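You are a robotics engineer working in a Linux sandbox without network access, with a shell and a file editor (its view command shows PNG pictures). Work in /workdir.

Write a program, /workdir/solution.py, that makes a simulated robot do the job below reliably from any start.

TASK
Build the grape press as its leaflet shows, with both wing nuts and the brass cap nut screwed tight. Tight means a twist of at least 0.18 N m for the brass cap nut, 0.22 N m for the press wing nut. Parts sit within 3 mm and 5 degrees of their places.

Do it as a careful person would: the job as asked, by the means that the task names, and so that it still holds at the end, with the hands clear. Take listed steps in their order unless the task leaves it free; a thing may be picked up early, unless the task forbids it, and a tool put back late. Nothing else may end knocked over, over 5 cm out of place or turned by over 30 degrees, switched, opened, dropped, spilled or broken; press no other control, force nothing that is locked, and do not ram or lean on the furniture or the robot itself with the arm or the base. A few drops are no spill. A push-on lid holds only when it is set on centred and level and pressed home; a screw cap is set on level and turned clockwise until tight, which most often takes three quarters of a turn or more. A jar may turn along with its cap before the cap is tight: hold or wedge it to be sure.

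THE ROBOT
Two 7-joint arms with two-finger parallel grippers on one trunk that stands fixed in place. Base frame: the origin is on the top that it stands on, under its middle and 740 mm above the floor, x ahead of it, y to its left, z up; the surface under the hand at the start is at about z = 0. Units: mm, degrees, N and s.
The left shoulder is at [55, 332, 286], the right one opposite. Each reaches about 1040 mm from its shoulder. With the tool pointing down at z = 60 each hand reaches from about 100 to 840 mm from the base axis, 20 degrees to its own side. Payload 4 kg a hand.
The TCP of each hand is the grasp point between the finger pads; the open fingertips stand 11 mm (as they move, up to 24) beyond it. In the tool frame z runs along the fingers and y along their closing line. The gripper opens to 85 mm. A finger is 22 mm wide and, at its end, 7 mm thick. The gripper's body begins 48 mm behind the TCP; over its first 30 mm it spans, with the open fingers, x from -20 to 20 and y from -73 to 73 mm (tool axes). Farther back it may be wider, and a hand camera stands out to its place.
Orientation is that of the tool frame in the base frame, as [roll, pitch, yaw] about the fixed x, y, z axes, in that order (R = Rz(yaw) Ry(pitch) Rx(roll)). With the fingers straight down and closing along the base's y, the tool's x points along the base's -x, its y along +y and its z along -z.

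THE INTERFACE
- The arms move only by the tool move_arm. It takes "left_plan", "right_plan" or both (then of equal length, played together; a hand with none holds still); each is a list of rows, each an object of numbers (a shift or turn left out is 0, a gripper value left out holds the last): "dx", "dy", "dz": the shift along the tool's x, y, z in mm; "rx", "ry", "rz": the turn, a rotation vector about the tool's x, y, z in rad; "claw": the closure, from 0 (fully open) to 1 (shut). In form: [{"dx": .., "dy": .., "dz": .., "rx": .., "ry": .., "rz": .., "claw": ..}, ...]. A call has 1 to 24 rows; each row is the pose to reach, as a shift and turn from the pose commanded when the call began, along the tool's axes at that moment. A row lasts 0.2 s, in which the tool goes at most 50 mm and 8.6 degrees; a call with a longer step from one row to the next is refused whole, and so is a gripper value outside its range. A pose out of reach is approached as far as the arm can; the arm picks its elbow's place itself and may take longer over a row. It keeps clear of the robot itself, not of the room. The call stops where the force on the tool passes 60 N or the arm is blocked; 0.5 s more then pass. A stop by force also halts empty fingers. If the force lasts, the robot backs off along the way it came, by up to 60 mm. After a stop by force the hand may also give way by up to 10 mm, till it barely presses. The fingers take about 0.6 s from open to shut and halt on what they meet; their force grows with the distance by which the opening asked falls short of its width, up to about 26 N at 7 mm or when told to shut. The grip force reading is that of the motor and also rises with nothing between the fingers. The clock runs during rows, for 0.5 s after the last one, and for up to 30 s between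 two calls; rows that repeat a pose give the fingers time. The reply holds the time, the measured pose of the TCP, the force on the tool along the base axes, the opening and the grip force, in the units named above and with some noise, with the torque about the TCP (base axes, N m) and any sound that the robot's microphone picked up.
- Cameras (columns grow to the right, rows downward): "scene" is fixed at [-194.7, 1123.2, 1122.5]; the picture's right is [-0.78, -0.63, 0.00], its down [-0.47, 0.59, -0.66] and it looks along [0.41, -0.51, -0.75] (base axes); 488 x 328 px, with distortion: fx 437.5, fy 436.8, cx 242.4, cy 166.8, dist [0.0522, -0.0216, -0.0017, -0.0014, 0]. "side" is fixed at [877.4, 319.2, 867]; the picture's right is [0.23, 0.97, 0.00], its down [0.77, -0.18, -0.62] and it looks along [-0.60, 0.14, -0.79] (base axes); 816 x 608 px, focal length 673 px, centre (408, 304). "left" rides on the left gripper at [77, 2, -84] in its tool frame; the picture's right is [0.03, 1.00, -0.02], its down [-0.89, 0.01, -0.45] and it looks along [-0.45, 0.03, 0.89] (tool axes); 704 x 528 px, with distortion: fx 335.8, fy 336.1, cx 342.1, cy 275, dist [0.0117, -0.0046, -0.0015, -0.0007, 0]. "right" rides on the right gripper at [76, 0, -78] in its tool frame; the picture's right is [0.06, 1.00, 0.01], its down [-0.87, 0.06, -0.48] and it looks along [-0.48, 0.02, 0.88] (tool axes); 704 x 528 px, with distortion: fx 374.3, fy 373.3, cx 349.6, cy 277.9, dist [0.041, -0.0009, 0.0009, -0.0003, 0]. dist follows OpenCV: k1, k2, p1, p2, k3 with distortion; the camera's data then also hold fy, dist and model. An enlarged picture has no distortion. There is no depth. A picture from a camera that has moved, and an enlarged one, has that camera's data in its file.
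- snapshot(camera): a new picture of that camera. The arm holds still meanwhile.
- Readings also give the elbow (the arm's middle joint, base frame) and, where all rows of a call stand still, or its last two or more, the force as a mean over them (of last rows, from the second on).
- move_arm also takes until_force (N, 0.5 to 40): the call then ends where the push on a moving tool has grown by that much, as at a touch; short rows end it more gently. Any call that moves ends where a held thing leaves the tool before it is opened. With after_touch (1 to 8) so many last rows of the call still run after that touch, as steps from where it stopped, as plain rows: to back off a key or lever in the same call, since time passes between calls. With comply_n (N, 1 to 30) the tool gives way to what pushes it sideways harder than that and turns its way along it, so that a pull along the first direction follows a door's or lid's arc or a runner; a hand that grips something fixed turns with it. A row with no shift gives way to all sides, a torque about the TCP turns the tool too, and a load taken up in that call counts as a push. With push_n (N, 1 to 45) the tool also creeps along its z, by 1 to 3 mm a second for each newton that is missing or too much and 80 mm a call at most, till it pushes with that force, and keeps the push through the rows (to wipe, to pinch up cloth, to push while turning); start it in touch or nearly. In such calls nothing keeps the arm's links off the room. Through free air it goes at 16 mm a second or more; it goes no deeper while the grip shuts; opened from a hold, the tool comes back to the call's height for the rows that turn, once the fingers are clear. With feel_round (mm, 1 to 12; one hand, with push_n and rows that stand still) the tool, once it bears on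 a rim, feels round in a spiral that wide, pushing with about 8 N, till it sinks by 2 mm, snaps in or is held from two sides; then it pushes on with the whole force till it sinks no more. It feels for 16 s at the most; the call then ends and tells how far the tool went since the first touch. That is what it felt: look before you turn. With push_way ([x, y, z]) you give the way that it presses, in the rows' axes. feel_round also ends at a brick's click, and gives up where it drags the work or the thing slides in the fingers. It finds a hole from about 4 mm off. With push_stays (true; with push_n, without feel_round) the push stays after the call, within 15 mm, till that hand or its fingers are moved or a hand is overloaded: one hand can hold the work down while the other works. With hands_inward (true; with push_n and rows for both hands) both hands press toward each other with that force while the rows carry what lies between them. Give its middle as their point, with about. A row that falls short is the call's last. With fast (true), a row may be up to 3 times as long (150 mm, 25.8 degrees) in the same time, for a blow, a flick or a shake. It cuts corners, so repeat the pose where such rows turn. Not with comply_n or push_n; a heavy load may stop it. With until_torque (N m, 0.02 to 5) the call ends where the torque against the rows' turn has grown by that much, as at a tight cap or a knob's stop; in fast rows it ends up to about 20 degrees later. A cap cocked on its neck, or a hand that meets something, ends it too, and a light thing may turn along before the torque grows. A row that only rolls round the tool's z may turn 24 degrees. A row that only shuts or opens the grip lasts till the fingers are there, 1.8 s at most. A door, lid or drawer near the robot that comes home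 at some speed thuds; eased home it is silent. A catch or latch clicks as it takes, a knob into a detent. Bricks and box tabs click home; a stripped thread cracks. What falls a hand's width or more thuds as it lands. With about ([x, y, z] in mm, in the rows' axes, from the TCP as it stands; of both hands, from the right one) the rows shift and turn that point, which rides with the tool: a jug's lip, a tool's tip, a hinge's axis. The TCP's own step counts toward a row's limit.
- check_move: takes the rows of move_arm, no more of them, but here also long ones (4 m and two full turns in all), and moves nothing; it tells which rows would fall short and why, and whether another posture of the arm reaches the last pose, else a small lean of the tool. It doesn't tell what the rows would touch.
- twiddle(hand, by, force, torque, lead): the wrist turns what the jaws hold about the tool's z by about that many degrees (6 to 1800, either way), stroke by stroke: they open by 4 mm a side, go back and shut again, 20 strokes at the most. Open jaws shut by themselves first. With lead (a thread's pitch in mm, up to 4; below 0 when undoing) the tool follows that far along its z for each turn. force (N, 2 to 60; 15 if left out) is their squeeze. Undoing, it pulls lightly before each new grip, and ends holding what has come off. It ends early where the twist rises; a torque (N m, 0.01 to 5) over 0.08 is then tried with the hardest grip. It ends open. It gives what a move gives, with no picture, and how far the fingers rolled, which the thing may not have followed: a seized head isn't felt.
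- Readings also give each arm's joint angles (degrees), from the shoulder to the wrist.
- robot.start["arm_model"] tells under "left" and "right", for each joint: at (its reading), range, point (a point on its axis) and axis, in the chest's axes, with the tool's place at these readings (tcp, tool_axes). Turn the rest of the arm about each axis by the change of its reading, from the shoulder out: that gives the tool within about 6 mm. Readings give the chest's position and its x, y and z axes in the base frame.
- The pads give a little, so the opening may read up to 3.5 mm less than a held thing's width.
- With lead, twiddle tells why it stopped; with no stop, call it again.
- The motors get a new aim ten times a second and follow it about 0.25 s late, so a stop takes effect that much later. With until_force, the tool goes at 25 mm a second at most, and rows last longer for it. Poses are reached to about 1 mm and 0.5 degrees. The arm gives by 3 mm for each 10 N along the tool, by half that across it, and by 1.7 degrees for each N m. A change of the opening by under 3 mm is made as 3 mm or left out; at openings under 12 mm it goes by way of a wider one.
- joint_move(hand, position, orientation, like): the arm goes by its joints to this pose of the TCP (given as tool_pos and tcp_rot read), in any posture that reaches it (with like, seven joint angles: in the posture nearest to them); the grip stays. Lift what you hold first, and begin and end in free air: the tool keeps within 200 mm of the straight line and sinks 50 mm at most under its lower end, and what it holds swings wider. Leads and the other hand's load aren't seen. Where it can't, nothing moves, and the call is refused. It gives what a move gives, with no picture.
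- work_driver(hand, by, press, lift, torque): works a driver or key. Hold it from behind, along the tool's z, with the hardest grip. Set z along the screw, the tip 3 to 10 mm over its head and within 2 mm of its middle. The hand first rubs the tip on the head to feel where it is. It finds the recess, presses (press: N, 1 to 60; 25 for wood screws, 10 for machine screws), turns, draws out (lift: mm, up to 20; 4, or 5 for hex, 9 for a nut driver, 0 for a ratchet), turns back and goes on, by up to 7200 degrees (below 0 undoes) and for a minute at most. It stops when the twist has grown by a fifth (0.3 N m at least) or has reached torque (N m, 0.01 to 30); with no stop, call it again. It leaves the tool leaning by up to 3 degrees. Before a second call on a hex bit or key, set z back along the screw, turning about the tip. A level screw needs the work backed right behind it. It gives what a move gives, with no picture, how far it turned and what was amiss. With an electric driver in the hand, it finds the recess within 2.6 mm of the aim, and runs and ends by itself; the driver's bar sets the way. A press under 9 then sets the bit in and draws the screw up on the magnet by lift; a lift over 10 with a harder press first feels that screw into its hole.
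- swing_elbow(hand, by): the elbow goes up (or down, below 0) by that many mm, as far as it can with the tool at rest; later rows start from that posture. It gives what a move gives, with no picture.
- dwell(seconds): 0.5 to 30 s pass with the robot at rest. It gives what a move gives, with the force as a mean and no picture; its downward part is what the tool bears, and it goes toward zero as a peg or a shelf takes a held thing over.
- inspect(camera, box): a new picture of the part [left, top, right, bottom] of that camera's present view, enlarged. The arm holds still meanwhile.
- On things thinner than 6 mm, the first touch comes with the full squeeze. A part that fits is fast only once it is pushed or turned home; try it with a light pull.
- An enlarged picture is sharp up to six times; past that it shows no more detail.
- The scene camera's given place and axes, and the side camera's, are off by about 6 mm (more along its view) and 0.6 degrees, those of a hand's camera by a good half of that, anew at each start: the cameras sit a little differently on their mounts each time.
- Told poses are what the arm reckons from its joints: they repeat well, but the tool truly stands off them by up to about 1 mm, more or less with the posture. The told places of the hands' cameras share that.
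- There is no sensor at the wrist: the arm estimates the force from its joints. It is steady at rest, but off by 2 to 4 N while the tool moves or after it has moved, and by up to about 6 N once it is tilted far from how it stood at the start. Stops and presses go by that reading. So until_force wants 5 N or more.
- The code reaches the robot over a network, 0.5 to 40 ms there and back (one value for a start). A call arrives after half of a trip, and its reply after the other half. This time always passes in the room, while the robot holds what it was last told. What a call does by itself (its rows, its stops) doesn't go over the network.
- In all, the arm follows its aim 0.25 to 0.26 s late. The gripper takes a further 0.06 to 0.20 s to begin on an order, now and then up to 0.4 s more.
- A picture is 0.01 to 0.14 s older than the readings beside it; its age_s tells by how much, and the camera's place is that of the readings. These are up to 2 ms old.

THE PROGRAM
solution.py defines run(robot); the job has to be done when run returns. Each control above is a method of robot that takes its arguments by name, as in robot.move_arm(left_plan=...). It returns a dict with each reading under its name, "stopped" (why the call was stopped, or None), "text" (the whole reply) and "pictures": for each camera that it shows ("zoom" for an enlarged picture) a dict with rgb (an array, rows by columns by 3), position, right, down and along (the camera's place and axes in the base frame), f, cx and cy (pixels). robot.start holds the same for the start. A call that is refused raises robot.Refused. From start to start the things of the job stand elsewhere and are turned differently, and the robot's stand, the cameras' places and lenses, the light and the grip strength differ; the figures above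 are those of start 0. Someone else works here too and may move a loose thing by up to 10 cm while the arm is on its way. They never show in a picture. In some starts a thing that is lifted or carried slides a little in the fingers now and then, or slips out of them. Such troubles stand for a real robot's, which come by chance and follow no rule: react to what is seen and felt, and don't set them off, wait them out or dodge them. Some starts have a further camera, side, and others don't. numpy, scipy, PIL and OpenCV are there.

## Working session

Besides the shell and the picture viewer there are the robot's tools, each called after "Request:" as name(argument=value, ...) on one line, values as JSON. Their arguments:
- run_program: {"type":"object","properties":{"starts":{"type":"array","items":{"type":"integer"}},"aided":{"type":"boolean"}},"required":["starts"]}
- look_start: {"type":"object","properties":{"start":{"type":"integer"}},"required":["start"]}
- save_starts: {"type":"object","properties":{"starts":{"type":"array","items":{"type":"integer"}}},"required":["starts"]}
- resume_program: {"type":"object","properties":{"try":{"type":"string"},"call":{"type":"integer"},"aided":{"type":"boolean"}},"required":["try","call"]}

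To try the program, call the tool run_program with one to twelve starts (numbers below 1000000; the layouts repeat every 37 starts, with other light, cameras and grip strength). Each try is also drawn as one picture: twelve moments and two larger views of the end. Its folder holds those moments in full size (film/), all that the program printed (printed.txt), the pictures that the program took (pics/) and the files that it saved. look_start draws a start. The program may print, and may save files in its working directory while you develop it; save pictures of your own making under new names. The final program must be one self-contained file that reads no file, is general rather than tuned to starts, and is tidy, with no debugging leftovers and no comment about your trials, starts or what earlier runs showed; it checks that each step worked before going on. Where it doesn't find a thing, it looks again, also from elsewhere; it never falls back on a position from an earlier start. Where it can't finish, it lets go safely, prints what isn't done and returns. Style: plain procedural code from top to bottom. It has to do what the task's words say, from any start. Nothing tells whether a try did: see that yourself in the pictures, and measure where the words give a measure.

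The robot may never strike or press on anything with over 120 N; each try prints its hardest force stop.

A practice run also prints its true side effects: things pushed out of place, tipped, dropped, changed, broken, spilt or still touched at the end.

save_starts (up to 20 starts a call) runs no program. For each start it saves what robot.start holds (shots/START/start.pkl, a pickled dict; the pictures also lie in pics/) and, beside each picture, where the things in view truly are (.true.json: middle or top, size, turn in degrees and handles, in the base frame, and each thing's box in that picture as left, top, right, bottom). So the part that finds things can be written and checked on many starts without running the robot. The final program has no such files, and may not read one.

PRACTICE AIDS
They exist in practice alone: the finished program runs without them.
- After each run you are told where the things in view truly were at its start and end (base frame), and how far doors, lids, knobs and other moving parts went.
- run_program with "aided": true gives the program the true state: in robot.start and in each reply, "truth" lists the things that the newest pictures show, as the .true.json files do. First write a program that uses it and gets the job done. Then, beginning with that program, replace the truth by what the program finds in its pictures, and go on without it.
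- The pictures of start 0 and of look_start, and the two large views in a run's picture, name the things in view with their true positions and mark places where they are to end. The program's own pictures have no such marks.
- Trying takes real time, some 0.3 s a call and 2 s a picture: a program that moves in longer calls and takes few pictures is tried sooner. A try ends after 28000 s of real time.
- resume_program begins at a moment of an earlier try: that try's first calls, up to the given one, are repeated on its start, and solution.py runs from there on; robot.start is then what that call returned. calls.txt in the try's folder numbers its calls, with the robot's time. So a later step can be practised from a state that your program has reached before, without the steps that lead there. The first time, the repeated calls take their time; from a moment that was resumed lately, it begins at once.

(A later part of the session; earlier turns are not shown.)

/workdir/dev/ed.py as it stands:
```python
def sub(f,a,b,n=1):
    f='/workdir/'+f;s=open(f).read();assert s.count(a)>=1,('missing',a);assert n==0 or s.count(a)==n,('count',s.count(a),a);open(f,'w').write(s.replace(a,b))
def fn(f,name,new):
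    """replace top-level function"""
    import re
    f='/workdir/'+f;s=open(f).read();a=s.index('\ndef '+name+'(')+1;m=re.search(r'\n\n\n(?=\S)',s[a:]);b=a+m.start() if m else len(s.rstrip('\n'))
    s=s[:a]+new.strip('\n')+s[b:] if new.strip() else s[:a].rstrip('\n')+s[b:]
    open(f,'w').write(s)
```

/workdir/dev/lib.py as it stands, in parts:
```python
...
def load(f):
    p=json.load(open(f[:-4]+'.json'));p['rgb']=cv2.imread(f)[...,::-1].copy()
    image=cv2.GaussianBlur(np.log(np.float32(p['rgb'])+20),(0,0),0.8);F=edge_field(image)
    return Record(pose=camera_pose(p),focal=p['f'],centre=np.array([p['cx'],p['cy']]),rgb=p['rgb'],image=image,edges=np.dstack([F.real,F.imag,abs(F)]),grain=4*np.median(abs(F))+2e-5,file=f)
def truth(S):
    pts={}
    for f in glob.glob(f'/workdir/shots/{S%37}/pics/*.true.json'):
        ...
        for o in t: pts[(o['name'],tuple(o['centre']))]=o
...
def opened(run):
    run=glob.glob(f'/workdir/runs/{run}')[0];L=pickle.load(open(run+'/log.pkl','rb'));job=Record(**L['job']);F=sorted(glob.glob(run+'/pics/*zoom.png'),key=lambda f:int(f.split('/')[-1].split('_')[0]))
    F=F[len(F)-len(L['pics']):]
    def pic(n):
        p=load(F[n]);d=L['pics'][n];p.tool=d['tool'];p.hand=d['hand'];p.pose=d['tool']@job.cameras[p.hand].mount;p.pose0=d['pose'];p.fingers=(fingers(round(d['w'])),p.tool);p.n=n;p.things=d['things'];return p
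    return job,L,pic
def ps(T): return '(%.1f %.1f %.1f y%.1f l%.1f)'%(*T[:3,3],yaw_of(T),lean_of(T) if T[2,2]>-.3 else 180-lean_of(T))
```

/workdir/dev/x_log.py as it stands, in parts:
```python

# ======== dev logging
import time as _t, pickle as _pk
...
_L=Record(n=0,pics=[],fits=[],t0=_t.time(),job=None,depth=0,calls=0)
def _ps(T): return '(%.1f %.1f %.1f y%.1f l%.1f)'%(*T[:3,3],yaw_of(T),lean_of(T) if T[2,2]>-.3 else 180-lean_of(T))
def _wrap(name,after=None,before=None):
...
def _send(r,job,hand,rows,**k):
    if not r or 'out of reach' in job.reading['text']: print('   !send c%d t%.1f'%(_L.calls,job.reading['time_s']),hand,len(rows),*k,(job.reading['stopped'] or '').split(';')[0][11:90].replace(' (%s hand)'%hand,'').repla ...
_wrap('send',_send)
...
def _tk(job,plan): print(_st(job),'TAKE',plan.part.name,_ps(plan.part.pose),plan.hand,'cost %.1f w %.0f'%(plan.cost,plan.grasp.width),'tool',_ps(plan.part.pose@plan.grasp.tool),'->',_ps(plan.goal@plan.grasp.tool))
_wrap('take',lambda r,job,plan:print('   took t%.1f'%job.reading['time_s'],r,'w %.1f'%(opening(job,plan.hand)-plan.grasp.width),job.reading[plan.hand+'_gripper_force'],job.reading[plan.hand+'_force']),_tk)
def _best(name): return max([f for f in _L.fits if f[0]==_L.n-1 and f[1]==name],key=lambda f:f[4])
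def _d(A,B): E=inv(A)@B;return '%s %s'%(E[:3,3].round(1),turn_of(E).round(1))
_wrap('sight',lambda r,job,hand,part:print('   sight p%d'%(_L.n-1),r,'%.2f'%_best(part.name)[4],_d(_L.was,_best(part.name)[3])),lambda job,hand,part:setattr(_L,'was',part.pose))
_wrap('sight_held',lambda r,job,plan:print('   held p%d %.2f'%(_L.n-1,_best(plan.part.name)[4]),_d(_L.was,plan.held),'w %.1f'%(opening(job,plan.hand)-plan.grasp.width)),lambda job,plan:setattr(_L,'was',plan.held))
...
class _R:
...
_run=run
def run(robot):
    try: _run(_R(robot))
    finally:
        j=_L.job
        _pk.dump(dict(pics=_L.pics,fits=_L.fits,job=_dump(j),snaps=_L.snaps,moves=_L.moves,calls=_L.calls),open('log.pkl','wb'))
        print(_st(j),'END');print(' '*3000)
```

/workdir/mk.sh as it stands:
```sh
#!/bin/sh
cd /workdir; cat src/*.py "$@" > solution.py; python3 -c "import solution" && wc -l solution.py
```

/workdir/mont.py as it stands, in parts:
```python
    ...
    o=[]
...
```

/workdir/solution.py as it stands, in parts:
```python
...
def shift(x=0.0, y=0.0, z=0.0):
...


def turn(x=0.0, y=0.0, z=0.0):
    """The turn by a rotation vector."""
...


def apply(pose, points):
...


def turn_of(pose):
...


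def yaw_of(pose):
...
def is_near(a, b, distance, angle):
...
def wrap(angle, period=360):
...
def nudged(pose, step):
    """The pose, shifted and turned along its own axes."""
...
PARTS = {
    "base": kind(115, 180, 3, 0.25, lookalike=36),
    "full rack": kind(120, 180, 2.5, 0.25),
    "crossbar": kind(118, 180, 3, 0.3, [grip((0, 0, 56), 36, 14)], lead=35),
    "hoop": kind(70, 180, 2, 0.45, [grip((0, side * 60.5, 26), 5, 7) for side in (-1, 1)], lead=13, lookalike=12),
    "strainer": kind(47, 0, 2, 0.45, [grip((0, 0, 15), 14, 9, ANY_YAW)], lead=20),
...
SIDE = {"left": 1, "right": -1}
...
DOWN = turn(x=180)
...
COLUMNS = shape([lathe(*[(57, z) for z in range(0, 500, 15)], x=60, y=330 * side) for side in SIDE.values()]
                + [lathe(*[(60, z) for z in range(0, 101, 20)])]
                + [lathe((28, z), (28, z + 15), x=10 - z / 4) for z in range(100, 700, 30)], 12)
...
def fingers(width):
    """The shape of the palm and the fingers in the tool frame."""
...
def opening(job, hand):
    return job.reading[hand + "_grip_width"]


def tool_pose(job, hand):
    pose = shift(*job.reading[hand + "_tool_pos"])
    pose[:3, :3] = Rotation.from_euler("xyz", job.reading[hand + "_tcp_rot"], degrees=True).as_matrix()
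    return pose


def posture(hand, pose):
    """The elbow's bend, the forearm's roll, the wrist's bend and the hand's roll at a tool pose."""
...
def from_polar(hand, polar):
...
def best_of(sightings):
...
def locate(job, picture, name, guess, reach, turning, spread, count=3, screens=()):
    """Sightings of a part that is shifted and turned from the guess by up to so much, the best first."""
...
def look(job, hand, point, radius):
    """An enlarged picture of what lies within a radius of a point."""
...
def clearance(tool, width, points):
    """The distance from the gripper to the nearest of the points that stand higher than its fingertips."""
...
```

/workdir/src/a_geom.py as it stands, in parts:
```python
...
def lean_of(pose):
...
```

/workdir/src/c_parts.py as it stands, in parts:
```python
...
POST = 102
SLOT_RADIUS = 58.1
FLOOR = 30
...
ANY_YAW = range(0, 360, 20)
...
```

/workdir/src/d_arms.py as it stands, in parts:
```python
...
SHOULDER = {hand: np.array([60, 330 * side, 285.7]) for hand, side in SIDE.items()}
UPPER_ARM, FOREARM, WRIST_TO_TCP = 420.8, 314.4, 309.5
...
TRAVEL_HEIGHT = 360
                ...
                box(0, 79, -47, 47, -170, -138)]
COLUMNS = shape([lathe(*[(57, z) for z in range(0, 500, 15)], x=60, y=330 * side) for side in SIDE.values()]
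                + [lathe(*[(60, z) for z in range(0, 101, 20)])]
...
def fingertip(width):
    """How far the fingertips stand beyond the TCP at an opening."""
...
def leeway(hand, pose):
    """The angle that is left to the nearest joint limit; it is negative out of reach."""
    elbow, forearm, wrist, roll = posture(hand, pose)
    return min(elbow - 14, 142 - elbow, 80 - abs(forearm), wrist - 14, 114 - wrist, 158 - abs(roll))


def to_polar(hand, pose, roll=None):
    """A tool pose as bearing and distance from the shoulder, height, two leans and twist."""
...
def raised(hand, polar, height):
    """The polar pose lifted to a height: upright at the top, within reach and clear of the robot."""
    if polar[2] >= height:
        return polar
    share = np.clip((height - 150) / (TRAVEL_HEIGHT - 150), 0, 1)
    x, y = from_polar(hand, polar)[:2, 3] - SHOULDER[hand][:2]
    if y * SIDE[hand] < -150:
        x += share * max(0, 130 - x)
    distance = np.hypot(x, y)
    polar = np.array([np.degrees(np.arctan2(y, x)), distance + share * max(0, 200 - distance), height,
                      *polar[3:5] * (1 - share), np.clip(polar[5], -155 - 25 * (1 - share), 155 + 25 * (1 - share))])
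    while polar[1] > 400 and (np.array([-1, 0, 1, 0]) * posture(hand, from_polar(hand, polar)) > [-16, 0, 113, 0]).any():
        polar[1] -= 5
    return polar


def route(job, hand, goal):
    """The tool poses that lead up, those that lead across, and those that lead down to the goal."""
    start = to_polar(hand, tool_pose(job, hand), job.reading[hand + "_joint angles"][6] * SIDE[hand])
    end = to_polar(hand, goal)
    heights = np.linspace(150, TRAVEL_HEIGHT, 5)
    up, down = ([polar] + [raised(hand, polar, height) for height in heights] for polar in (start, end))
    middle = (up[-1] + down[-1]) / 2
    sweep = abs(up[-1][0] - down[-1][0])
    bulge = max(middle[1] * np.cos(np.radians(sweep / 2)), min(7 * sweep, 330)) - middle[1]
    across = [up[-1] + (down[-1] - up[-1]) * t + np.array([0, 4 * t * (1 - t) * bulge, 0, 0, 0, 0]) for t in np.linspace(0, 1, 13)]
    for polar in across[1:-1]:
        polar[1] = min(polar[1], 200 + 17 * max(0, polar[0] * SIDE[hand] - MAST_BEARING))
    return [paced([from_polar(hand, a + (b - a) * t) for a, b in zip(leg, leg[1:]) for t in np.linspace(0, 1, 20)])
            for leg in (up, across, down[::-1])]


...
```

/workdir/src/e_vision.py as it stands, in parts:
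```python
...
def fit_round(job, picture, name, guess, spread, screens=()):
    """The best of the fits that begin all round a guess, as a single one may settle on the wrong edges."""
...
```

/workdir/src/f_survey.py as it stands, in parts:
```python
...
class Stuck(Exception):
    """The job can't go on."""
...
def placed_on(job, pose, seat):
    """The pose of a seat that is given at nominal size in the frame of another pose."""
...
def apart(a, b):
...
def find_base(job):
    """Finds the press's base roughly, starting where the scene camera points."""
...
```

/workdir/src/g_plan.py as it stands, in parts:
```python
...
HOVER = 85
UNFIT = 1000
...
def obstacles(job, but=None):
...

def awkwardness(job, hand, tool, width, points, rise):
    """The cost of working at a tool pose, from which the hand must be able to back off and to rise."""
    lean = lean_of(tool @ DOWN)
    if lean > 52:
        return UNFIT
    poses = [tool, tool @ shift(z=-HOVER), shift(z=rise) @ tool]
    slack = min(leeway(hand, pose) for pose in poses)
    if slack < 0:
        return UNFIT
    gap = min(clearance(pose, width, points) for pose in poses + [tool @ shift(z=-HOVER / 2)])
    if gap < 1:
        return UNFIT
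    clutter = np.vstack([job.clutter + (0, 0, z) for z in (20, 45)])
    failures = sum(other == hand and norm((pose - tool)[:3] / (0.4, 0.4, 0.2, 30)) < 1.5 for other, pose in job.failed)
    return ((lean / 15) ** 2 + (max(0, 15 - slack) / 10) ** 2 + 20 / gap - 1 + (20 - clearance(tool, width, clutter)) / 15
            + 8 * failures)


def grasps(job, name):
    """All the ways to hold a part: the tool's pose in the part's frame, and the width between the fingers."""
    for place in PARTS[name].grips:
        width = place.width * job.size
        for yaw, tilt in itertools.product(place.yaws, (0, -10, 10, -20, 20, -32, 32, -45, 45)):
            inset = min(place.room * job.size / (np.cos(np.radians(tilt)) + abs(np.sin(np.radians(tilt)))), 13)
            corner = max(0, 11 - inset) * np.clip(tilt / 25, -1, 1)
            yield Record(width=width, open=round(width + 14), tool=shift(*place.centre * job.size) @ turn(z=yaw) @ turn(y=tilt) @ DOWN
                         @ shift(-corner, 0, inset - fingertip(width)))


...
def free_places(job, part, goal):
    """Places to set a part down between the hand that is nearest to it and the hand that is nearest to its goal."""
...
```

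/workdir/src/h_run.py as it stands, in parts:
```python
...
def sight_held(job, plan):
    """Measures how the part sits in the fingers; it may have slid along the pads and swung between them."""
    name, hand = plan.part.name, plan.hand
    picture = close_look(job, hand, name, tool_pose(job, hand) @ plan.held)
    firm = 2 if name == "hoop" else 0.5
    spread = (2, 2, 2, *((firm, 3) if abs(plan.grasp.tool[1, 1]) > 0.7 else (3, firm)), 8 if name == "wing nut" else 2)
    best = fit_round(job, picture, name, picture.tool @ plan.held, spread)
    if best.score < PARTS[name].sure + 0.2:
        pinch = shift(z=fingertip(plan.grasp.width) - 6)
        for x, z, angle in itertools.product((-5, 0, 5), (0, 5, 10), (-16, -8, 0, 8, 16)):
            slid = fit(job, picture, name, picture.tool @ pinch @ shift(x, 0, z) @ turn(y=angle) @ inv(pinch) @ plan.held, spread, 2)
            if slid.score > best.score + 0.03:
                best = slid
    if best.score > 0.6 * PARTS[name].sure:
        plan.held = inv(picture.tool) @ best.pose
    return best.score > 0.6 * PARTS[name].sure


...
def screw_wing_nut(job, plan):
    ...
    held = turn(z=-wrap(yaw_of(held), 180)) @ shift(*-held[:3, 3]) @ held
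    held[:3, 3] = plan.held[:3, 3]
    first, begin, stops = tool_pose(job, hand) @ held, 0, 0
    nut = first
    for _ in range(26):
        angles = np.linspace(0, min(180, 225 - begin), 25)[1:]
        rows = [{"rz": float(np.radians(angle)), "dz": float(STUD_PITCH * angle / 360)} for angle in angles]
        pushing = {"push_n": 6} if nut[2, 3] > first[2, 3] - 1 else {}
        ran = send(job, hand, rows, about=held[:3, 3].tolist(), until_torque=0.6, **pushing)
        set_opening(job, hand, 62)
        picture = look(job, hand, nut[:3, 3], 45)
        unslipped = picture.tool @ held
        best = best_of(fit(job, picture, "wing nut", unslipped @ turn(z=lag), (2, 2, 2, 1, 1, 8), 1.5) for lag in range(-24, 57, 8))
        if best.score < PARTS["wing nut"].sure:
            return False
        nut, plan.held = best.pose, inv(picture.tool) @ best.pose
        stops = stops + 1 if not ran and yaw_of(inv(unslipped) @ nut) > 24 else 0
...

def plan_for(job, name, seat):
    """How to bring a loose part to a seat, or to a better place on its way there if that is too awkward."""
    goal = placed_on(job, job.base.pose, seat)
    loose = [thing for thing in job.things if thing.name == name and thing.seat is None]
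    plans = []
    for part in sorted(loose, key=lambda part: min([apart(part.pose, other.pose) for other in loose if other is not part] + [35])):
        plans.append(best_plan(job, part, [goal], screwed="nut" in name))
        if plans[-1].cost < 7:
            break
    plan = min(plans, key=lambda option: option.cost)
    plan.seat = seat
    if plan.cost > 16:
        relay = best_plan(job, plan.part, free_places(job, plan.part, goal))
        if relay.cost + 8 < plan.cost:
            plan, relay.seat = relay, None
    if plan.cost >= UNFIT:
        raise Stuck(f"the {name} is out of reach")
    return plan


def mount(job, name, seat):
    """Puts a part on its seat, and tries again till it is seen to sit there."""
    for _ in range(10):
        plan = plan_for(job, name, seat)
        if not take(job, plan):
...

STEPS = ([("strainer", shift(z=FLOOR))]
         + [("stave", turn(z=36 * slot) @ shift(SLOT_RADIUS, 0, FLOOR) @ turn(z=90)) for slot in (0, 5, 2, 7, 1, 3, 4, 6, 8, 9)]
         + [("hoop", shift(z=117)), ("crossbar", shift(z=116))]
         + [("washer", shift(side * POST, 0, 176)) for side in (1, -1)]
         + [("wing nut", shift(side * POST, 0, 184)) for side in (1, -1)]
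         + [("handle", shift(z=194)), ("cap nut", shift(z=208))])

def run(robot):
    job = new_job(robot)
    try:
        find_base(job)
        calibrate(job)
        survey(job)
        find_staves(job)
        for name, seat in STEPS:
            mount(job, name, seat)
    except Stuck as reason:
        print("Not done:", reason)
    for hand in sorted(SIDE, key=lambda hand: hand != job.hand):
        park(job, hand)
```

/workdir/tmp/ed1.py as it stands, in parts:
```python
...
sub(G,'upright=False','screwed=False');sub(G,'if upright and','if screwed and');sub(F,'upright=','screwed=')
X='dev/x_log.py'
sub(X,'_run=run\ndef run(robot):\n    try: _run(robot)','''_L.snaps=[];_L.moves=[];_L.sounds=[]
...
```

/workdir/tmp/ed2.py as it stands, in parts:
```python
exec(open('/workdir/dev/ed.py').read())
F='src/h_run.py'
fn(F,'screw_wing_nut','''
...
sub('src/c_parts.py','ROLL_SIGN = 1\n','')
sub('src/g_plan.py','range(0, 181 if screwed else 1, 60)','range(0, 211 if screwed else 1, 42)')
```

```bash
cd /workdir && cat > dev/t12.py <<'E'
exec(open('dev/lib.py').read())
for S in (0,3):
    job,L,pic=opened('024_start%d'%S);T=truth(S);b=[o for o in T if 'base' in o['name']][0];print(b['size'][2]/195,b['foot_top_z'],[o['size'][0]/236 for o in T if 'cross' in o['name']],ps(job.base.pose))
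    for n in range(2,16):
        F=[f for f in L['fits'] if f[0]==n and f[1]=='base'];f=max(F,key=lambda f:f[4]);p=pic(n)
        job.size=[o['size'][0]/236 for o in T if 'cross' in o['name']][0]
        g=fit_round(job,p,'base',job.base.pose,(4,4,4,1,1,2))
        print(n,p.hand,'%.2f %.2f'%f[4:6],ps(f[3]),'| %.2f'%g.score,ps(g.pose))
E
python3 dev/t12.py
```

```text
0.9282051282051282 [0.0, 180.0] [0.923728813559322] (272.9 444.2 4.9 y-70.0 l0.0)
2 right 0.53 1.00 (279.1 443.1 -1.0 y-70.0 l0.4) | 0.53 (275.2 445.3 -1.5 y-69.9 l0.2)
3 right 0.54 1.00 (277.5 447.5 -2.0 y-69.9 l0.3) | 0.54 (274.5 446.1 -1.5 y-69.9 l0.1)
4 right 0.56 0.97 (272.4 441.4 -1.7 y-69.9 l0.5) | 0.57 (274.0 445.0 -1.5 y-69.9 l0.2)
5 right 0.57 0.99 (273.8 443.8 -3.3 y-69.9 l0.7) | 0.57 (274.5 445.8 -1.7 y-69.9 l0.2)
6 right 0.56 0.98 (275.3 443.0 -4.2 y-69.9 l0.5) | 0.56 (275.1 446.1 -1.5 y-69.9 l0.0)
7 right 0.53 1.00 (269.3 445.5 -1.7 y-69.6 l0.4) | 0.53 (274.2 445.4 -2.0 y-69.9 l0.1)
8 right 0.56 1.00 (272.3 449.0 -1.5 y-69.6 l0.4) | 0.56 (274.3 446.3 -1.8 y-69.9 l0.1)
9 left 0.58 1.00 (272.1 447.8 15.3 y-69.9 l0.5) | 0.59 (271.6 446.4 4.9 y-70.3 l0.9)
10 left 0.59 0.97 (271.3 444.3 16.8 y-69.8 l0.4) | 0.59 (273.4 447.1 5.1 y-69.7 l1.0)
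11 left 0.39 1.00 (275.8 444.3 4.7 y-69.7 l1.7) | 0.58 (276.7 446.7 5.1 y-70.3 l0.9)
12 left 0.35 1.00 (273.7 444.8 5.6 y-70.1 l1.3) | 0.57 (275.8 443.0 4.9 y-70.3 l0.9)
13 left 0.34 1.00 (274.5 449.9 6.5 y-70.1 l1.5) | 0.57 (276.8 446.7 4.8 y-69.5 l1.1)
14 left 0.36 1.00 (276.6 442.5 5.9 y-69.4 l1.3) | 0.59 (274.0 441.8 4.4 y-69.5 l1.1)
15 left 0.59 1.00 (273.7 443.5 14.1 y-70.0 l0.4) | 0.59 (272.2 443.7 5.0 y-70.3 l1.0)
0.9384615384615385 [-1.0, 182.0] [0.9364406779661016] (305.1 -36.2 -0.4 y84.4 l0.0)
2 right 0.55 1.00 (311.6 -41.8 1.6 y84.5 l0.4) | 0.55 (305.1 -36.5 -1.6 y84.4 l0.1)
3 right 0.52 1.00 (308.3 -39.7 0.4 y84.3 l0.4) | 0.52 (305.2 -35.7 -1.8 y84.4 l0.1)
4 right 0.53 1.00 (296.9 -38.9 2.6 y84.4 l0.5) | 0.53 (304.3 -36.0 -1.4 y84.4 l0.1)
5 right 0.52 1.00 (300.2 -37.6 0.9 y84.2 l0.4) | 0.52 (304.8 -37.0 -1.6 y84.3 l0.1)
6 right 0.54 1.00 (306.3 -28.3 1.9 y84.4 l0.4) | 0.54 (305.0 -36.2 -1.8 y84.3 l0.0)
7 right 0.57 0.99 (306.5 -31.4 0.9 y84.2 l0.5) | 0.57 (304.4 -35.4 -2.0 y84.3 l0.1)
8 right 0.54 1.00 (313.0 -43.5 -1.4 y84.3 l0.5) | 0.54 (305.4 -35.6 -1.1 y84.3 l0.1)
9 left 0.58 0.93 (308.1 -34.1 11.1 y84.9 l0.5) | 0.58 (304.9 -36.4 -1.9 y84.4 l0.2)
10 left 0.34 0.93 (309.2 -30.9 2.9 y84.8 l0.4) | 0.53 (304.5 -35.1 -1.0 y84.4 l0.5)
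11 left 0.55 0.94 (310.9 -39.6 9.7 y84.9 l0.2) | 0.55 (304.4 -35.5 -1.4 y84.3 l0.1)
12 left 0.57 1.00 (302.3 -45.8 9.6 y84.8 l0.5) | 0.57 (305.4 -36.4 -1.1 y84.4 l0.1)
13 left 0.56 0.99 (300.4 -38.4 11.0 y85.0 l0.4) | 0.57 (305.2 -35.4 -1.5 y84.4 l0.1)
14 left 0.35 0.96 (298.7 -37.9 4.3 y84.5 l0.7) | 0.57 (304.6 -36.8 -0.8 y84.4 l0.2)
15 left 0.53 1.00 (301.5 -30.2 12.3 y84.8 l0.4) | 0.53 (304.8 -36.0 -0.9 y84.4 l0.1)
```

```bash
cd /workdir && python3 - <<'E'
exec(open('dev/ed.py').read())
fn('src/f_survey.py','calibrate','''
def adjust(job, sightings):
    """Finds the base's pose, the kit's size and the cameras' mounts that best explain the sightings; tells the misfit."""
    def unpack(values):
        mounts = {hand: nudged(job.cameras[hand].told, step) for hand, step in zip(SIDE, values[5:].reshape(2, 6))}
        return job.base.pose @ shift(*values[:3]) @ turn(z=values[3]), 1 + values[4] / 100, mounts

    def misfits(values):
        base, stretch, mounts = unpack(values)
        errors = [inv(tool) @ base @ inv(shift(*seen[:3, 3] * (stretch - 1)) @ seen) @ inv(mounts[hand]) for hand, tool, seen in sightings]
        return np.concatenate([np.r_[error[:3, 3] / 0.5, turn_of(error) / 0.07] for error in errors]
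                              + [values[5:] / np.tile(np.repeat((6, 0.5), 3), 2)])

    solution = least_squares(misfits, np.zeros(17), loss="soft_l1")
    job.base.pose, stretch, mounts = unpack(solution.x)
    job.size *= stretch
    for hand in SIDE:
        job.cameras[hand].mount = mounts[hand]
    return np.median(abs(solution.fun))


def calibrate(job):
    """Looks at the base from many sides to learn its pose, the kit's size and how the hand cameras truly sit."""
    middle = apply(job.base.pose, (0, 0, 75))
    pictures = []
    for hand in sorted(SIDE, key=lambda hand: hand != job.hand):
        for _, tool in sorted(views_of(job, [hand], middle, 7), key=lambda view: posture(*view)[3]):
            visit(job, hand, tool)
            pictures.append((hand, look(job, hand, middle, 150)))
    for heights in ((-15, 0, 15), (0,)):
        sightings = []
        for hand, picture in pictures:
            picture.pose = picture.tool @ job.cameras[hand].mount
            best = best_of(locate(job, picture, "base", shift(z=z) @ job.base.pose, 41, 3, (15, 15, 15, 1, 1, 3), 2)[0] for z in heights)
            if best.score > PARTS["base"].sure:
                sightings.append((hand, picture.tool, inv(picture.pose) @ best.pose))
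        if len(sightings) < 5:
            return False
        misfit = adjust(job, sightings)
    return misfit < 2
''')
sub('src/h_run.py','''        find_base(job)
        calibrate(job)
''','''        for _ in range(3):
            find_base(job)
            if calibrate(job):
                break
        else:
            raise Stuck("the base could not be measured")
''')
sub('dev/x_log.py',"_wrap('sight',lambda r,job,hand,part:","_wrap('sight',lambda r,job,hand,part,*a:")
sub('dev/x_log.py',"lambda job,hand,part:setattr","lambda job,hand,part,*a:setattr")
sub('dev/x_log.py',"    try: _run(_R(robot))\n","    try: _run(_R(robot))\n    except Exception:\n        import traceback;print('CRASH',traceback.format_exc()[-900:])\n")
E
cat > dev/t12.py <<'E'
exec(open('dev/lib.py').read())
_ls=least_squares
def least_squares(*a,**k):
    r=_ls(*a,**k);print('  calib n',len(r.fun)//6-2,'rms',np.sqrt((r.fun[:-12].reshape(-1,6)**2).mean(0)),r.x);return r
for S in (0,3,9):
    job,L,pic=opened('024_start%d'%S)
    ns=sorted({f[0] for f in L['fits'] if f[1]=='base' and f[7][0]==15});F=[f for f in L['fits'] if f[0]==ns[0]][0]
    job.size=F[6];job.base.pose=F[2]
    for h in SIDE: job.cameras[h].mount=job.cameras[h].told
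    P=[pic(n) for n in ns];job.hand=P[0].hand
    views_of=lambda job,hands,*a:[(p.hand,p.tool) for p in P if p.hand in hands]
    visit=lambda *a:0;it=iter(P);look=lambda *a:next(it);t=time.time()
    print(calibrate(job),ps(job.base.pose),job.size,time.time()-t)
E
python3 dev/t12.py
cat > dev/smoke.py <<'E'
"""python3 dev/smoke.py RUN [first step]: plays the steps on a kinematic mock (vision echoes its guess)"""
import sys,pickle,glob,os
src=open('/workdir/solution.py').read();a=src.index('# ======== dev logging')
exec(compile(src[:a],'solution.py','exec'))
def fit(job,picture,name,guess,spread,*a,**k):
    s=.6
    if name=='wing nut' and spread[:5]==(2,2,2,1,1): s+=.1*(abs(wrap(yaw_of(inv(picture.tool@DOWN)@guess)-32,180))<3)
    return Record(pose=guess,score=s,share=1.)
def scan(*a): return []
def take_picture(job,hand,frame):
    T=tool_pose(job,hand);return Record(tool=T,pose=T@job.cameras[hand].mount,focal=900,centre=np.array([350,260]),image=np.zeros((528,704,3)),fingers=(fingers(85),T))
exec(compile('\n'*src[:a].count('\n')+src[a:],'solution.py','exec'))
class Mock:
    class Refused(Exception): pass
    def __init__(s):
        s.T={h:from_polar(h,(72*SIDE[h],350,400,0,0,0)) for h in SIDE};s.w={h:85. for h in SIDE};s.t=0;s.width=0;s.start=s.read()
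    def read(s,stopped=None,text=''):
        r=dict(stopped=stopped,text=text,time_s=s.t)
        for h in SIDE: r|={h+'_tool_pos':s.T[h][:3,3].tolist(),h+'_tcp_rot':Rotation.from_matrix(s.T[h][:3,:3]).as_euler('xyz',degrees=True).tolist(),h+'_grip_width':s.w[h],h+'_force':[0,0,0],h+'_torque':[0,0,0],h+'_gripper_force':0,h+'_joint angles':[0,0,0,0,0,0,posture(h,s.T[h])[3]*SIDE[h]]}
        return r
    def move_arm(s,**k):
        h='left' if 'left_plan' in k else 'right';T=s.T[h];A=shift(*k.get('about',(0,0,0)));assert 0<len(k[h+'_plan'])<25
        for r in k[h+'_plan']:
            N=nudged(T@A,[r.get(c,0)*(1 if c[0]=='d' else 57.2958) for c in('dx','dy','dz','rx','ry','rz')])@inv(A)
            assert is_near(s.T[h],N,*((150,25.8) if k.get('fast') else (50,8.6))),'long row'
            e,f,w,ro=posture(h,N)
            if e>146 or e<2 or w>118 or clearance(N,round(s.w[h]),COLUMNS.points)<-3: s.bad=(h,np.round([e,f,w,ro]),_ps(N))
            s.T[h]=N;s.t+=.2
            if 'claw' in r: s.w[h]=max(85*(1-r['claw']),s.width)
        if getattr(s,'bad',0): print('   LIMIT',*s.bad);s.bad=0
        return s.read('stopped in row 3: the torque' if 'until_torque' in k else None)
    def twiddle(s,**k): return s.read('rose to the torque asked for')
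    def dwell(s,**k): return s.read()
for run_ in sys.argv[1].split(','):
    L=pickle.load(open(glob.glob('/workdir/runs/'+run_)[0]+'/log.pkl','rb'));k=int(sys.argv[2]) if len(sys.argv)>2 else 0
    job=Record(**pickle.loads(L['snaps'][k][1]));job.robot=M=Mock();job.reading=M.start;_L.job=job;job.failed=[];print('==',run_)
    if '_take' not in globals():
        _take=take
        def take(job,plan): M.width=plan.grasp.width;return _take(job,plan)
    try:
        for name,seat in STEPS[k:]: mount(job,name,seat)
    except Stuck as e: print('STUCK',e)
E
./mk.sh dev/x_log.py; time python3 dev/smoke.py 024_start0,024_start3,024_start9,024_start18 2>&1 | grep -v -e '^   sight' -e '^   held' -e '^   base' -e '^   took' -e '^   short' -e '^#' -e 'cost [0-4]\.' -e torque -e tight | cut -c1-200
```

```text
  calib n 14 rms [0.53 0.6  0.61 1.21 1.14 0.39] [-5.61 -3.1   0.27  0.01  1.59 -1.87 -2.44  7.98 -0.11  0.44  0.02  3.21  3.6  -9.84  0.34 -0.28 -0.18]
  calib n 14 rms [0.54 0.6  0.61 1.21 1.14 0.38] [-0.    0.   -0.01 -0.    0.   -1.89 -2.44  7.97 -0.11  0.45  0.02  3.22  3.62 -9.84  0.35 -0.28 -0.18]
True (274.2 445.7 0.3 y-69.8 l0.0) 0.9228948115100185 9.743664264678955
  calib n 14 rms [1.14 0.71 0.73 0.65 1.62 0.8 ] [ 5.19  6.59 -1.04 -0.11  1.82 -0.22  0.48  5.3  -0.29 -0.55  0.4   2.1  -0.37 -7.06  0.27  0.31  0.22]
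  calib n 14 rms [1.22 0.72 0.75 0.65 1.72 0.83] [ 0.    0.01 -0.04  0.    0.01 -0.2   0.46  5.3  -0.29 -0.55  0.4   2.09 -0.36 -7.05  0.27  0.31  0.22]
True (304.9 -36.2 -1.1 y84.3 l0.0) 0.9360934959096108 9.740217447280884
  calib n 11 rms [1.81 0.22 0.76 1.57 3.1  1.01] [ 6.24 -1.4  -1.05 -0.04 -0.61 -2.16 -4.    2.53  0.11 -0.15 -0.13  0.61  0.94 -2.69 -0.06  0.21 -0.13]
  calib n 11 rms [1.75 0.21 0.77 1.59 3.06 1.  ] [ 0.01  0.01  0.01 -0.    0.   -2.14 -4.02  2.54  0.11 -0.15 -0.12  0.61  0.95 -2.71 -0.06  0.21 -0.12]
True (172.1 559.8 -1.0 y-90.1 l0.0) 0.9779123937224364 7.4742443561553955
1350 solution.py
== 024_start0
[t130 w3 p40] TAKE stave (438.4 790.0 14.5 y-38.3 l0.5) left cost 5.2 w 9 tool (438.5 790.9 105.0 y-38.3 l0.5) -> (230.2 476.4 116.8 y56.1 l0.0)
STUCK the stave could not be fitted
== 024_start3
Traceback (most recent call last):
  File "/workdir/dev/smoke.py", line 41, in <module>
    for name,seat in STEPS[k:]: mount(job,name,seat)
                                ~~~~~^^^^^^^^^^^^^^^
  File "solution.py", line 1288, in g
    r=f(*a,**k)
  File "solution.py", line 1215, in mount
    if not take(job, plan):
           ~~~~^^^^^^^^^^^
  File "/workdir/dev/smoke.py", line 39, in take
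    def take(job,plan): M.width=plan.grasp.width;return _take(job,plan)
                                                        ~~~~~^^^^^^^^^^
  File "solution.py", line 1288, in g
    r=f(*a,**k)
  File "solution.py", line 1079, in take
    if not sight(job, hand, part):
           ~~~~~^^^^^^^^^^^^^^^^^
  File "solution.py", line 1288, in g
    r=f(*a,**k)
  File "solution.py", line 1014, in sight
    best = best_of([fit_round(job, picture, part.name, part.pose, np.minimum(spread, (2, 2, 2, 2, 2, 8)), screens)] + found)
                    ~~~~~~~~~^^^^^^^^^^^^^^^^^^^^^^^^^^^^^^^^^^^^^^^^^^^^^^^^^^^^^^^^^^^^^^^^^^^^^^^^^^^^^^^^^^^^^
  File "solution.py", line 605, in fit_round
    return best_of([fit(job, picture, name, guess, spread, slack, screens) for slack in (0.8, 2)]
                    ~~~^^^^^^^^^^^^^^^^^^^^^^^^^^^^^^^^^^^^^^^^^^^^^^^^^^^
  File "solution.py", line 1288, in g
    r=f(*a,**k)
  File "/workdir/dev/smoke.py", line 7, in fit
    if name=='wing nut' and spread[:5]==(2,2,2,1,1): s+=.1*(abs(wrap(yaw_of(inv(picture.tool@DOWN)@guess)-32,180))<3)
                            ^^^^^^^^^^^^^^^^^^^^^^^
ValueError: The truth value of an array with more than one element is ambiguous. Use a.any() or a.all()
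real	0m13.945s
user	0m14.075s
sys	0m0.045s
```

```bash
cd /workdir && sed -i 's/spread\[:5\]==/tuple(spread[:5])==/' dev/smoke.py; cat > dev/smoke.sh <<'E'
#!/bin/sh
cd /workdir; python3 dev/smoke.py "$@" 2>&1 | grep -v -e '^   sight' -e '^   held' -e '^   base' -e '^   took.*True' -e '^   short' -e '^#' -e 'cost [0-4]\.' -e torque -e 'tight True' | cut -c1-200
E
chmod +x dev/smoke.sh; python3 dev/smoke.py 024_start0 | tail -9 | cut -c1-200; dev/smoke.sh 024_start3,024_start9,024_start18
```

```text
   sight p80 True 0.60 [ 0. -0.  0.] [0. 0. 0.]
[t261 w6 p81] TAKE stave (369.2 701.3 14.0 y-37.7 l0.5) left cost 0.0 w 9 tool (368.6 700.8 104.5 y-37.7 l0.5) -> (416.8 663.6 104.7 y-37.7 l0.5)
   sight p81 True 0.60 [ 0. -0.  0.] [0. 0. 0.]
   held p82 0.60 [0. 0. 0.] [ 0. -0. -0.] w 13.8
   took t266.6 True w 0.0 0 [0, 0, 0]
   held p83 0.60 [0. 0. 0.] [ 0. -0. -0.] w 0.0
   short -1.5 [-0.  0.]
   sight p84 True 0.60 [ 0. -0. -0.] [0. 0. 0.]
STUCK the stave could not be fitted
== 024_start3
== 024_start9
[t0 w12 p107] TAKE strainer (-17.4 439.3 0.1 y-0.2 l0.0) left cost 10.2 w 14 tool (-20.1 444.0 32.2 y119.8 l32.0) -> (177.5 558.9 60.3 y-10.1 l32.0)
[t163 w15 p157] TAKE stave (153.1 806.1 9.8 y-87.3 l0.2) left cost 5.1 w 10 tool (153.4 808.2 105.9 y92.7 l10.0) -> (137.0 515.1 124.4 y143.9 l10.0)
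[t231 w16 p172] TAKE washer (95.1 213.3 -1.1 y0.0 l0.0) right cost 10.1 w 24 tool (99.0 211.9 26.5 y160.0 l32.0) -> (173.4 456.2 198.7 y109.9 l32.0)
   LIMIT right [ 37.   0. 102. -29.] (155.9 244.0 360.0 y109.7 l0.0)
   LIMIT right [ 18.   5.  96. -29.] (170.5 367.8 290.9 y109.1 l10.5)
[t253 w17 p177] TAKE washer (157.3 340.0 -1.1 y0.0 l0.0) left cost 12.5 w 24 tool (161.2 338.5 26.5 y-20.0 l32.0) -> (169.6 662.7 198.7 y129.9 l32.0)
   LIMIT right [ 19.   2. 105. -30.] (171.5 308.6 335.1 y109.8 l3.8)
Traceback (most recent call last):
  File "/workdir/dev/smoke.py", line 41, in <module>
    for name,seat in STEPS[k:]: mount(job,name,seat)
                                ~~~~~^^^^^^^^^^^^^^^
  File "solution.py", line 1288, in g
    r=f(*a,**k)
  File "solution.py", line 1215, in mount
    if not take(job, plan):
           ~~~~^^^^^^^^^^^
  File "/workdir/dev/smoke.py", line 39, in take
    def take(job,plan): M.width=plan.grasp.width;return _take(job,plan)
                                                        ~~~~~^^^^^^^^^^
  File "solution.py", line 1288, in g
    r=f(*a,**k)
  File "solution.py", line 1077, in take
    if visit(job, hand, part.pose @ plan.grasp.tool @ shift(z=-HOVER)):
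       ~~~~~^^^^^^^^^^^^^^^^^^^^^^^^^^^^^^^^^^^^^^^^^^^^^^^^^^^^^^^^^^
  File "solution.py", line 462, in visit
    park(job, "left" if hand == "right" else "right")
    ~~~~^^^^^^^^^^^^^^^^^^^^^^^^^^^^^^^^^^^^^^^^^^^^^
  File "solution.py", line 457, in park
    travel(job, hand, rest)
    ~~~~~~^^^^^^^^^^^^^^^^^
  File "solution.py", line 439, in travel
    if not job.reading["stopped"] and all(follow(job, hand, leg) for leg in route(job, hand, goal)[1:]):
                                      ~~~^^^^^^^^^^^^^^^^^^^^^^^^^^^^^^^^^^^^^^^^^^^^^^^^^^^^^^^^^^^^^^
  File "solution.py", line 439, in <genexpr>
    if not job.reading["stopped"] and all(follow(job, hand, leg) for leg in route(job, hand, goal)[1:]):
                                          ~~~~~~^^^^^^^^^^^^^^^^
  File "solution.py", line 1288, in g
    r=f(*a,**k)
  File "solution.py", line 417, in follow
    if not all(send(job, hand, rows_from(origins[first], poses[first:first + 24]), **options) for first in range(0, len(poses), 24)):
           ~~~^^^^^^^^^^^^^^^^^^^^^^^^^^^^^^^^^^^^^^^^^^^^^^^^^^^^^^^^^^^^^^^^^^^^^^^^^^^^^^^^^^^^^^^^^^^^^^^^^^^^^^^^^^^^^^^^^^^^^^
  File "solution.py", line 417, in <genexpr>
    if not all(send(job, hand, rows_from(origins[first], poses[first:first + 24]), **options) for first in range(0, len(poses), 24)):
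               ~~~~^^^^^^^^^^^^^^^^^^^^^^^^^^^^^^^^^^^^^^^^^^^^^^^^^^^^^^^^^^^^^^^^^^^^^^^^^^
  File "solution.py", line 1288, in g
    r=f(*a,**k)
  File "solution.py", line 410, in send
    job.reading = job.robot.move_arm(**{hand + "_plan": rows}, **options)
                  ~~~~~~~~~~~~~~~~~~^^^^^^^^^^^^^^^^^^^^^^^^^^^^^^^^^^^^^
  File "/workdir/dev/smoke.py", line 25, in move_arm
    assert is_near(s.T[h],N,*((150,25.8) if k.get('fast') else (50,8.6))),'long row'
           ~~~~~~~^^^^^^^^^^^^^^^^^^^^^^^^^^^^^^^^^^^^^^^^^^^^^^^^^^^^^^^
AssertionError: long row
```

```bash
cd /workdir && python3 - <<'E'
exec(open('dev/ed.py').read())
D='src/d_arms.py';G='src/g_plan.py'
sub(D,'for t in np.linspace(0, 1, 20)])\n','for t in np.linspace(0, 1, int(norm(a - b) / 2) + 20)])\n')
sub(D,'x += share * max(0, 130 - x)','x += share * max(0, 175 - x)')
sub(D,'for z in range(0, 500, 15)], x=60','for z in range(0, 750, 15)], x=60')
fn(G,'awkwardness','''
def is_hemmed_in(hand, tool, width):
    """Whether the arm would meet the other arm or the mast at a tool pose, or the gripper would on its way up."""
    shoulder, other = SHOULDER[hand][:2], SHOULDER[hand][:2] * (1, -1)
    arm = np.linspace(shoulder, apply(tool, (0, 0, -WRIST_TO_TCP))[:2], 30)
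    if norm(arm - other, axis=1).min() < 115 or norm(arm - (-110, 0), axis=1).min() < 110:
        return True
    points = COLUMNS.points[(norm(COLUMNS.points[:, :2] - tool[:2, 3], axis=1) < 250)
                            & ((norm(COLUMNS.points[:, :2] - shoulder, axis=1) > 100) | (COLUMNS.points[:, 2] < 400))]
    polar = to_polar(hand, tool)
    return len(points) > 0 and any(clearance(from_polar(hand, raised(hand, polar, height)), width, points) < 0
                                   for height in np.linspace(150, TRAVEL_HEIGHT, 4))


def awkwardness(job, hand, tool, width, points, rise):
    """The cost of working at a tool pose, from which the hand must be able to back off and to rise."""
    lean = lean_of(tool @ DOWN)
    if lean > 52:
        return UNFIT
    poses = [tool, tool @ shift(z=-HOVER), shift(z=rise) @ tool]
    slack = min(leeway(hand, pose) for pose in poses)
    if slack < 0:
        return UNFIT
    gap = min(clearance(pose, width, points) for pose in poses + [tool @ shift(z=-HOVER / 2)])
    if gap < 1 or is_hemmed_in(hand, poses[1], width):
        return UNFIT
    clutter = np.vstack([job.clutter + (0, 0, z) for z in (20, 45)])
    failures = sum(other == hand and norm((pose - tool)[:3] / (0.4, 0.4, 0.2, 30)) < 1.5 for other, pose in job.failed)
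    return ((lean / 15) ** 2 + (max(0, 15 - slack) / 10) ** 2 + 20 / gap - 1 + (20 - clearance(tool, width, clutter)) / 15
            + 8 * failures)
''')
E
cat > dev/t12.py <<'E'
exec(open('dev/lib.py').read())
for S in range(37):
    T=truth(S);b=[o for o in T if 'base' in o['name']][0];s=b['size'][2]/195
    B=shift(*b['centre'][:2],b['foot_top_z'][0])@turn(z=b['yaw'])@shift(0,10.5*s)
    job=Record(size=s,leaflet=shift(3000),clutter=np.zeros((0,3)),failed=[],hand='left')
    seats=[placed_on(job,B,turn(z=36*k)@shift(SLOT_RADIUS,0,FLOOR)@turn(z=90)) for k in range(10)];R=[]
    for full in (0,1):
        row=[]
        for k in range(10):
            job.things=[Record(name='base',pose=B)]+[Record(name='stave',pose=p) for j,p in enumerate(seats) if j!=k and full and k%5];P=obstacles(job)
            row.append([min(awkwardness(job,h,seats[k]@g.tool,g.open,P,46) for g in grasps(job,'stave')) for h in SIDE])
        R.append(np.minimum(np.round(row),99).astype(int))
    if R[1].min(1).max()>6 or R[1].max(0).min()>8: print(S,B[:2,3].round(),'d',int(min(norm(B[:2,3]-p[:2]) for p in SHOULDER.values())),'free',R[0].min(1),'full L',R[1][:,0],'R',R[1][:,1])
E
time python3 dev/t12.py
```

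```text
0 [274. 445.] d 243 free [1 0 0 0 0 1 2 2 2 3] full L [ 1  2  2  2  2  1  3  5 99  4] R [99  5 99 99 99  6 99  5 99 99]
29 [290. 341.] d 230 free [1 0 0 0 0 2 1 0 0 1] full L [2 1 1 1 1 2 9 9 9 9] R [ 1  1  2  4 99  2  3  2  1  1]
real	1m6.734s
user	1m6.432s
sys	0m0.111s
```

```bash
cd /workdir && python3 - <<'E'
exec(open('dev/ed.py').read())
H='src/h_run.py';G='src/g_plan.py'
sub('src/d_arms.py','80 - abs(forearm)','100 - abs(forearm)')
fn(H,'plan_for','')
open(G,'a').write('''

def plan_for(job, name, seat):
    """How to bring a loose part to a seat, or to a better place on its way there if that is too awkward."""
    goal, screwed = placed_on(job, job.base.pose, seat), "nut" in name
    loose = [thing for thing in job.things if thing.name == name and thing.seat is None]
    plans = []
    for part in sorted(loose, key=lambda part: min([apart(part.pose, other.pose) for other in loose if other is not part] + [35])):
        plans.append(best_plan(job, part, part.pose, goal, screwed))
        if plans[-1].cost < 7:
            break
    best = min(plans, key=lambda plan: plan.cost)
    best.seat, least = seat, best.cost
    for part in sorted(loose, key=lambda part: part is not best.part):
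        for place in free_places(job, part, goal) if least > 16 else []:
            onward = best_plan(job, part, place, goal, screwed).cost + 8
            if onward < least:
                relay = best_plan(job, part, part.pose, place)
                if relay.cost + onward < least:
                    best, least = relay, relay.cost + onward
    if least >= UNFIT:
        raise Stuck(f"the {name} is out of reach")
    return best
''')
fn(G,'best_plan','''
def best_plan(job, part, source, goal, screwed=False):
    """The least awkward hand and grasp that take a part from one pose to another. A screwed part needs room to turn."""
    points = obstacles(job, but=part)
    costs = {}

    def cost_at(hand, tool, width, rise):
        key = hand, width, (tool.round(2) + 0).tobytes()
        if key not in costs:
            costs[key] = awkwardness(job, hand, tool, width, points[norm(points[:, :2] - tool[:2, 3], axis=1) < 130 + points[:, 2]], rise)
        return costs[key]

    goals = [goal @ turn(z=yaw) for yaw in ((0, 180) if PARTS[part.name].period and not screwed else ANY_YAW)]
    best = Record(cost=UNFIT, part=part)
    for grasp, hand in itertools.product(sorted(grasps(job, part.name), key=lambda grasp: abs(grasp.tilt)), SIDE):
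        if screwed and (grasp.tilt or grasp.width > 35) or (grasp.tilt / 15) ** 2 > best.cost:
            continue
        taking = cost_at(hand, source @ grasp.tool, grasp.open, 40) + 0.3 * (hand != job.hand)
        for end in goals:
            if taking < best.cost:
                cost = taking + max(cost_at(hand, end @ turn(z=-angle) @ grasp.tool, grasp.open, PARTS[part.name].lead + 25)
                                    for angle in range(0, 201 if screwed else 1, 40))
                if cost < best.cost:
                    best = Record(cost=cost, part=part, hand=hand, grasp=grasp, goal=end, seat=None)
    return best
''')
sub(G,'yield Record(width=width, open=round(width + 14), tool=shift(*place.centre * job.size) @ turn(z=yaw) @ turn(y=tilt) @ DOWN\n                         @ shift(-corner, 0, inset - fingertip(width)))',
'tool = shift(*place.centre * job.size) @ turn(z=yaw) @ turn(y=tilt) @ DOWN @ shift(-corner, 0, inset - fingertip(width))\n            yield Record(tool=tool, tilt=tilt, width=width, open=round(width + 14))')
s=open(H).read();a=s.index('STEPS = (');b=s.index('def run(')
s=s[:a]+'''def steps(job):
    """The parts and their seats in the leaflet's order. The slots that are hardest to get at are filled first."""
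    def stretch(seat):
        return abs(min(apart(placed_on(job, job.base.pose, seat), shift(*shoulder)) for shoulder in SHOULDER.values()) - 480)

    slots = [turn(z=36 * slot) @ shift(SLOT_RADIUS, 0, FLOOR) @ turn(z=90) for slot in range(10)]
    return ([("strainer", shift(z=FLOOR))]
            + [("stave", slot) for slot in slots[::5] + sorted(slots[1:5] + slots[6:], key=stretch, reverse=True)]
            + [("hoop", shift(z=117)), ("crossbar", shift(z=116))]
            + [("washer", shift(side * POST, 0, 176)) for side in (1, -1)]
            + [("wing nut", shift(side * POST, 0, 184)) for side in (1, -1)]
            + [("handle", shift(z=194)), ("cap nut", shift(z=208))])


'''+s[b:].replace('in STEPS:','in steps(job):')
open(H,'w').write(s)
sub('dev/smoke.py','STEPS[k:]','steps(job)[k:]')
E
./mk.sh dev/x_log.py; time dev/smoke.sh 024_start0,024_start3,024_start9,024_start18,016_start5
```

```text
1372 solution.py
== 024_start0
[t66 w2 p20] TAKE stave (389.6 728.8 14.6 y-38.2 l0.9) left cost 6.8 w 9 tool (391.8 728.9 106.6 y141.6 l9.7) -> (221.1 446.7 118.4 y-87.9 l10.0)
[t102 w3 p30] TAKE stave (413.9 758.9 14.5 y-40.7 l1.1) left cost 5.2 w 9 tool (414.3 760.6 105.0 y-40.7 l1.1) -> (230.2 476.4 116.8 y56.1 l0.0)
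[t260 w10 p70] TAKE washer (145.1 397.0 -1.3 y-0.0 l0.0) left cost 23.1 w 23 tool (140.6 404.8 24.9 y120.0 l45.0) -> (250.2 530.4 187.4 y-29.9 l45.0)
[t317 w14 p82] TAKE wing nut (45.9 218.8 -1.3 y12.4 l0.0) left cost 11.4 w 44 tool (46.9 214.2 25.7 y-77.6 l32.0) -> (449.8 201.1 25.6 y90.0 l32.0)
Traceback (most recent call last):
  File "/workdir/dev/smoke.py", line 41, in <module>
    for name,seat in steps(job)[k:]: mount(job,name,seat)
                                     ~~~~~^^^^^^^^^^^^^^^
  File "solution.py", line 1310, in g
    r=f(*a,**k)
  File "solution.py", line 1235, in mount
    set_down(job, plan, plan.goal)
    ~~~~~~~~^^^^^^^^^^^^^^^^^^^^^^
  File "solution.py", line 1169, in set_down
    if travel(job, plan.hand, shift(z=45) @ place @ inv(plan.held)) and holds(job, plan):
       ~~~~~~^^^^^^^^^^^^^^^^^^^^^^^^^^^^^^^^^^^^^^^^^^^^^^^^^^^^^^
  File "solution.py", line 439, in travel
    if not job.reading["stopped"] and all(follow(job, hand, leg) for leg in route(job, hand, goal)[1:]):
                                      ~~~^^^^^^^^^^^^^^^^^^^^^^^^^^^^^^^^^^^^^^^^^^^^^^^^^^^^^^^^^^^^^^
  File "solution.py", line 439, in <genexpr>
    if not job.reading["stopped"] and all(follow(job, hand, leg) for leg in route(job, hand, goal)[1:]):
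                                          ~~~~~~^^^^^^^^^^^^^^^^
  File "solution.py", line 1310, in g
    r=f(*a,**k)
  File "solution.py", line 417, in follow
    if not all(send(job, hand, rows_from(origins[first], poses[first:first + 24]), **options) for first in range(0, len(poses), 24)):
           ~~~^^^^^^^^^^^^^^^^^^^^^^^^^^^^^^^^^^^^^^^^^^^^^^^^^^^^^^^^^^^^^^^^^^^^^^^^^^^^^^^^^^^^^^^^^^^^^^^^^^^^^^^^^^^^^^^^^^^^^^
  File "solution.py", line 417, in <genexpr>
    if not all(send(job, hand, rows_from(origins[first], poses[first:first + 24]), **options) for first in range(0, len(poses), 24)):
               ~~~~^^^^^^^^^^^^^^^^^^^^^^^^^^^^^^^^^^^^^^^^^^^^^^^^^^^^^^^^^^^^^^^^^^^^^^^^^^
  File "solution.py", line 1310, in g
    r=f(*a,**k)
  File "solution.py", line 410, in send
    job.reading = job.robot.move_arm(**{hand + "_plan": rows}, **options)
                  ~~~~~~~~~~~~~~~~~~^^^^^^^^^^^^^^^^^^^^^^^^^^^^^^^^^^^^^
  File "/workdir/dev/smoke.py", line 25, in move_arm
    assert is_near(s.T[h],N,*((150,25.8) if k.get('fast') else (50,8.6))),'long row'
           ~~~~~~~^^^^^^^^^^^^^^^^^^^^^^^^^^^^^^^^^^^^^^^^^^^^^^^^^^^^^^^
AssertionError: long row
real	0m14.357s
user	0m14.367s
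sys	0m0.066s
```

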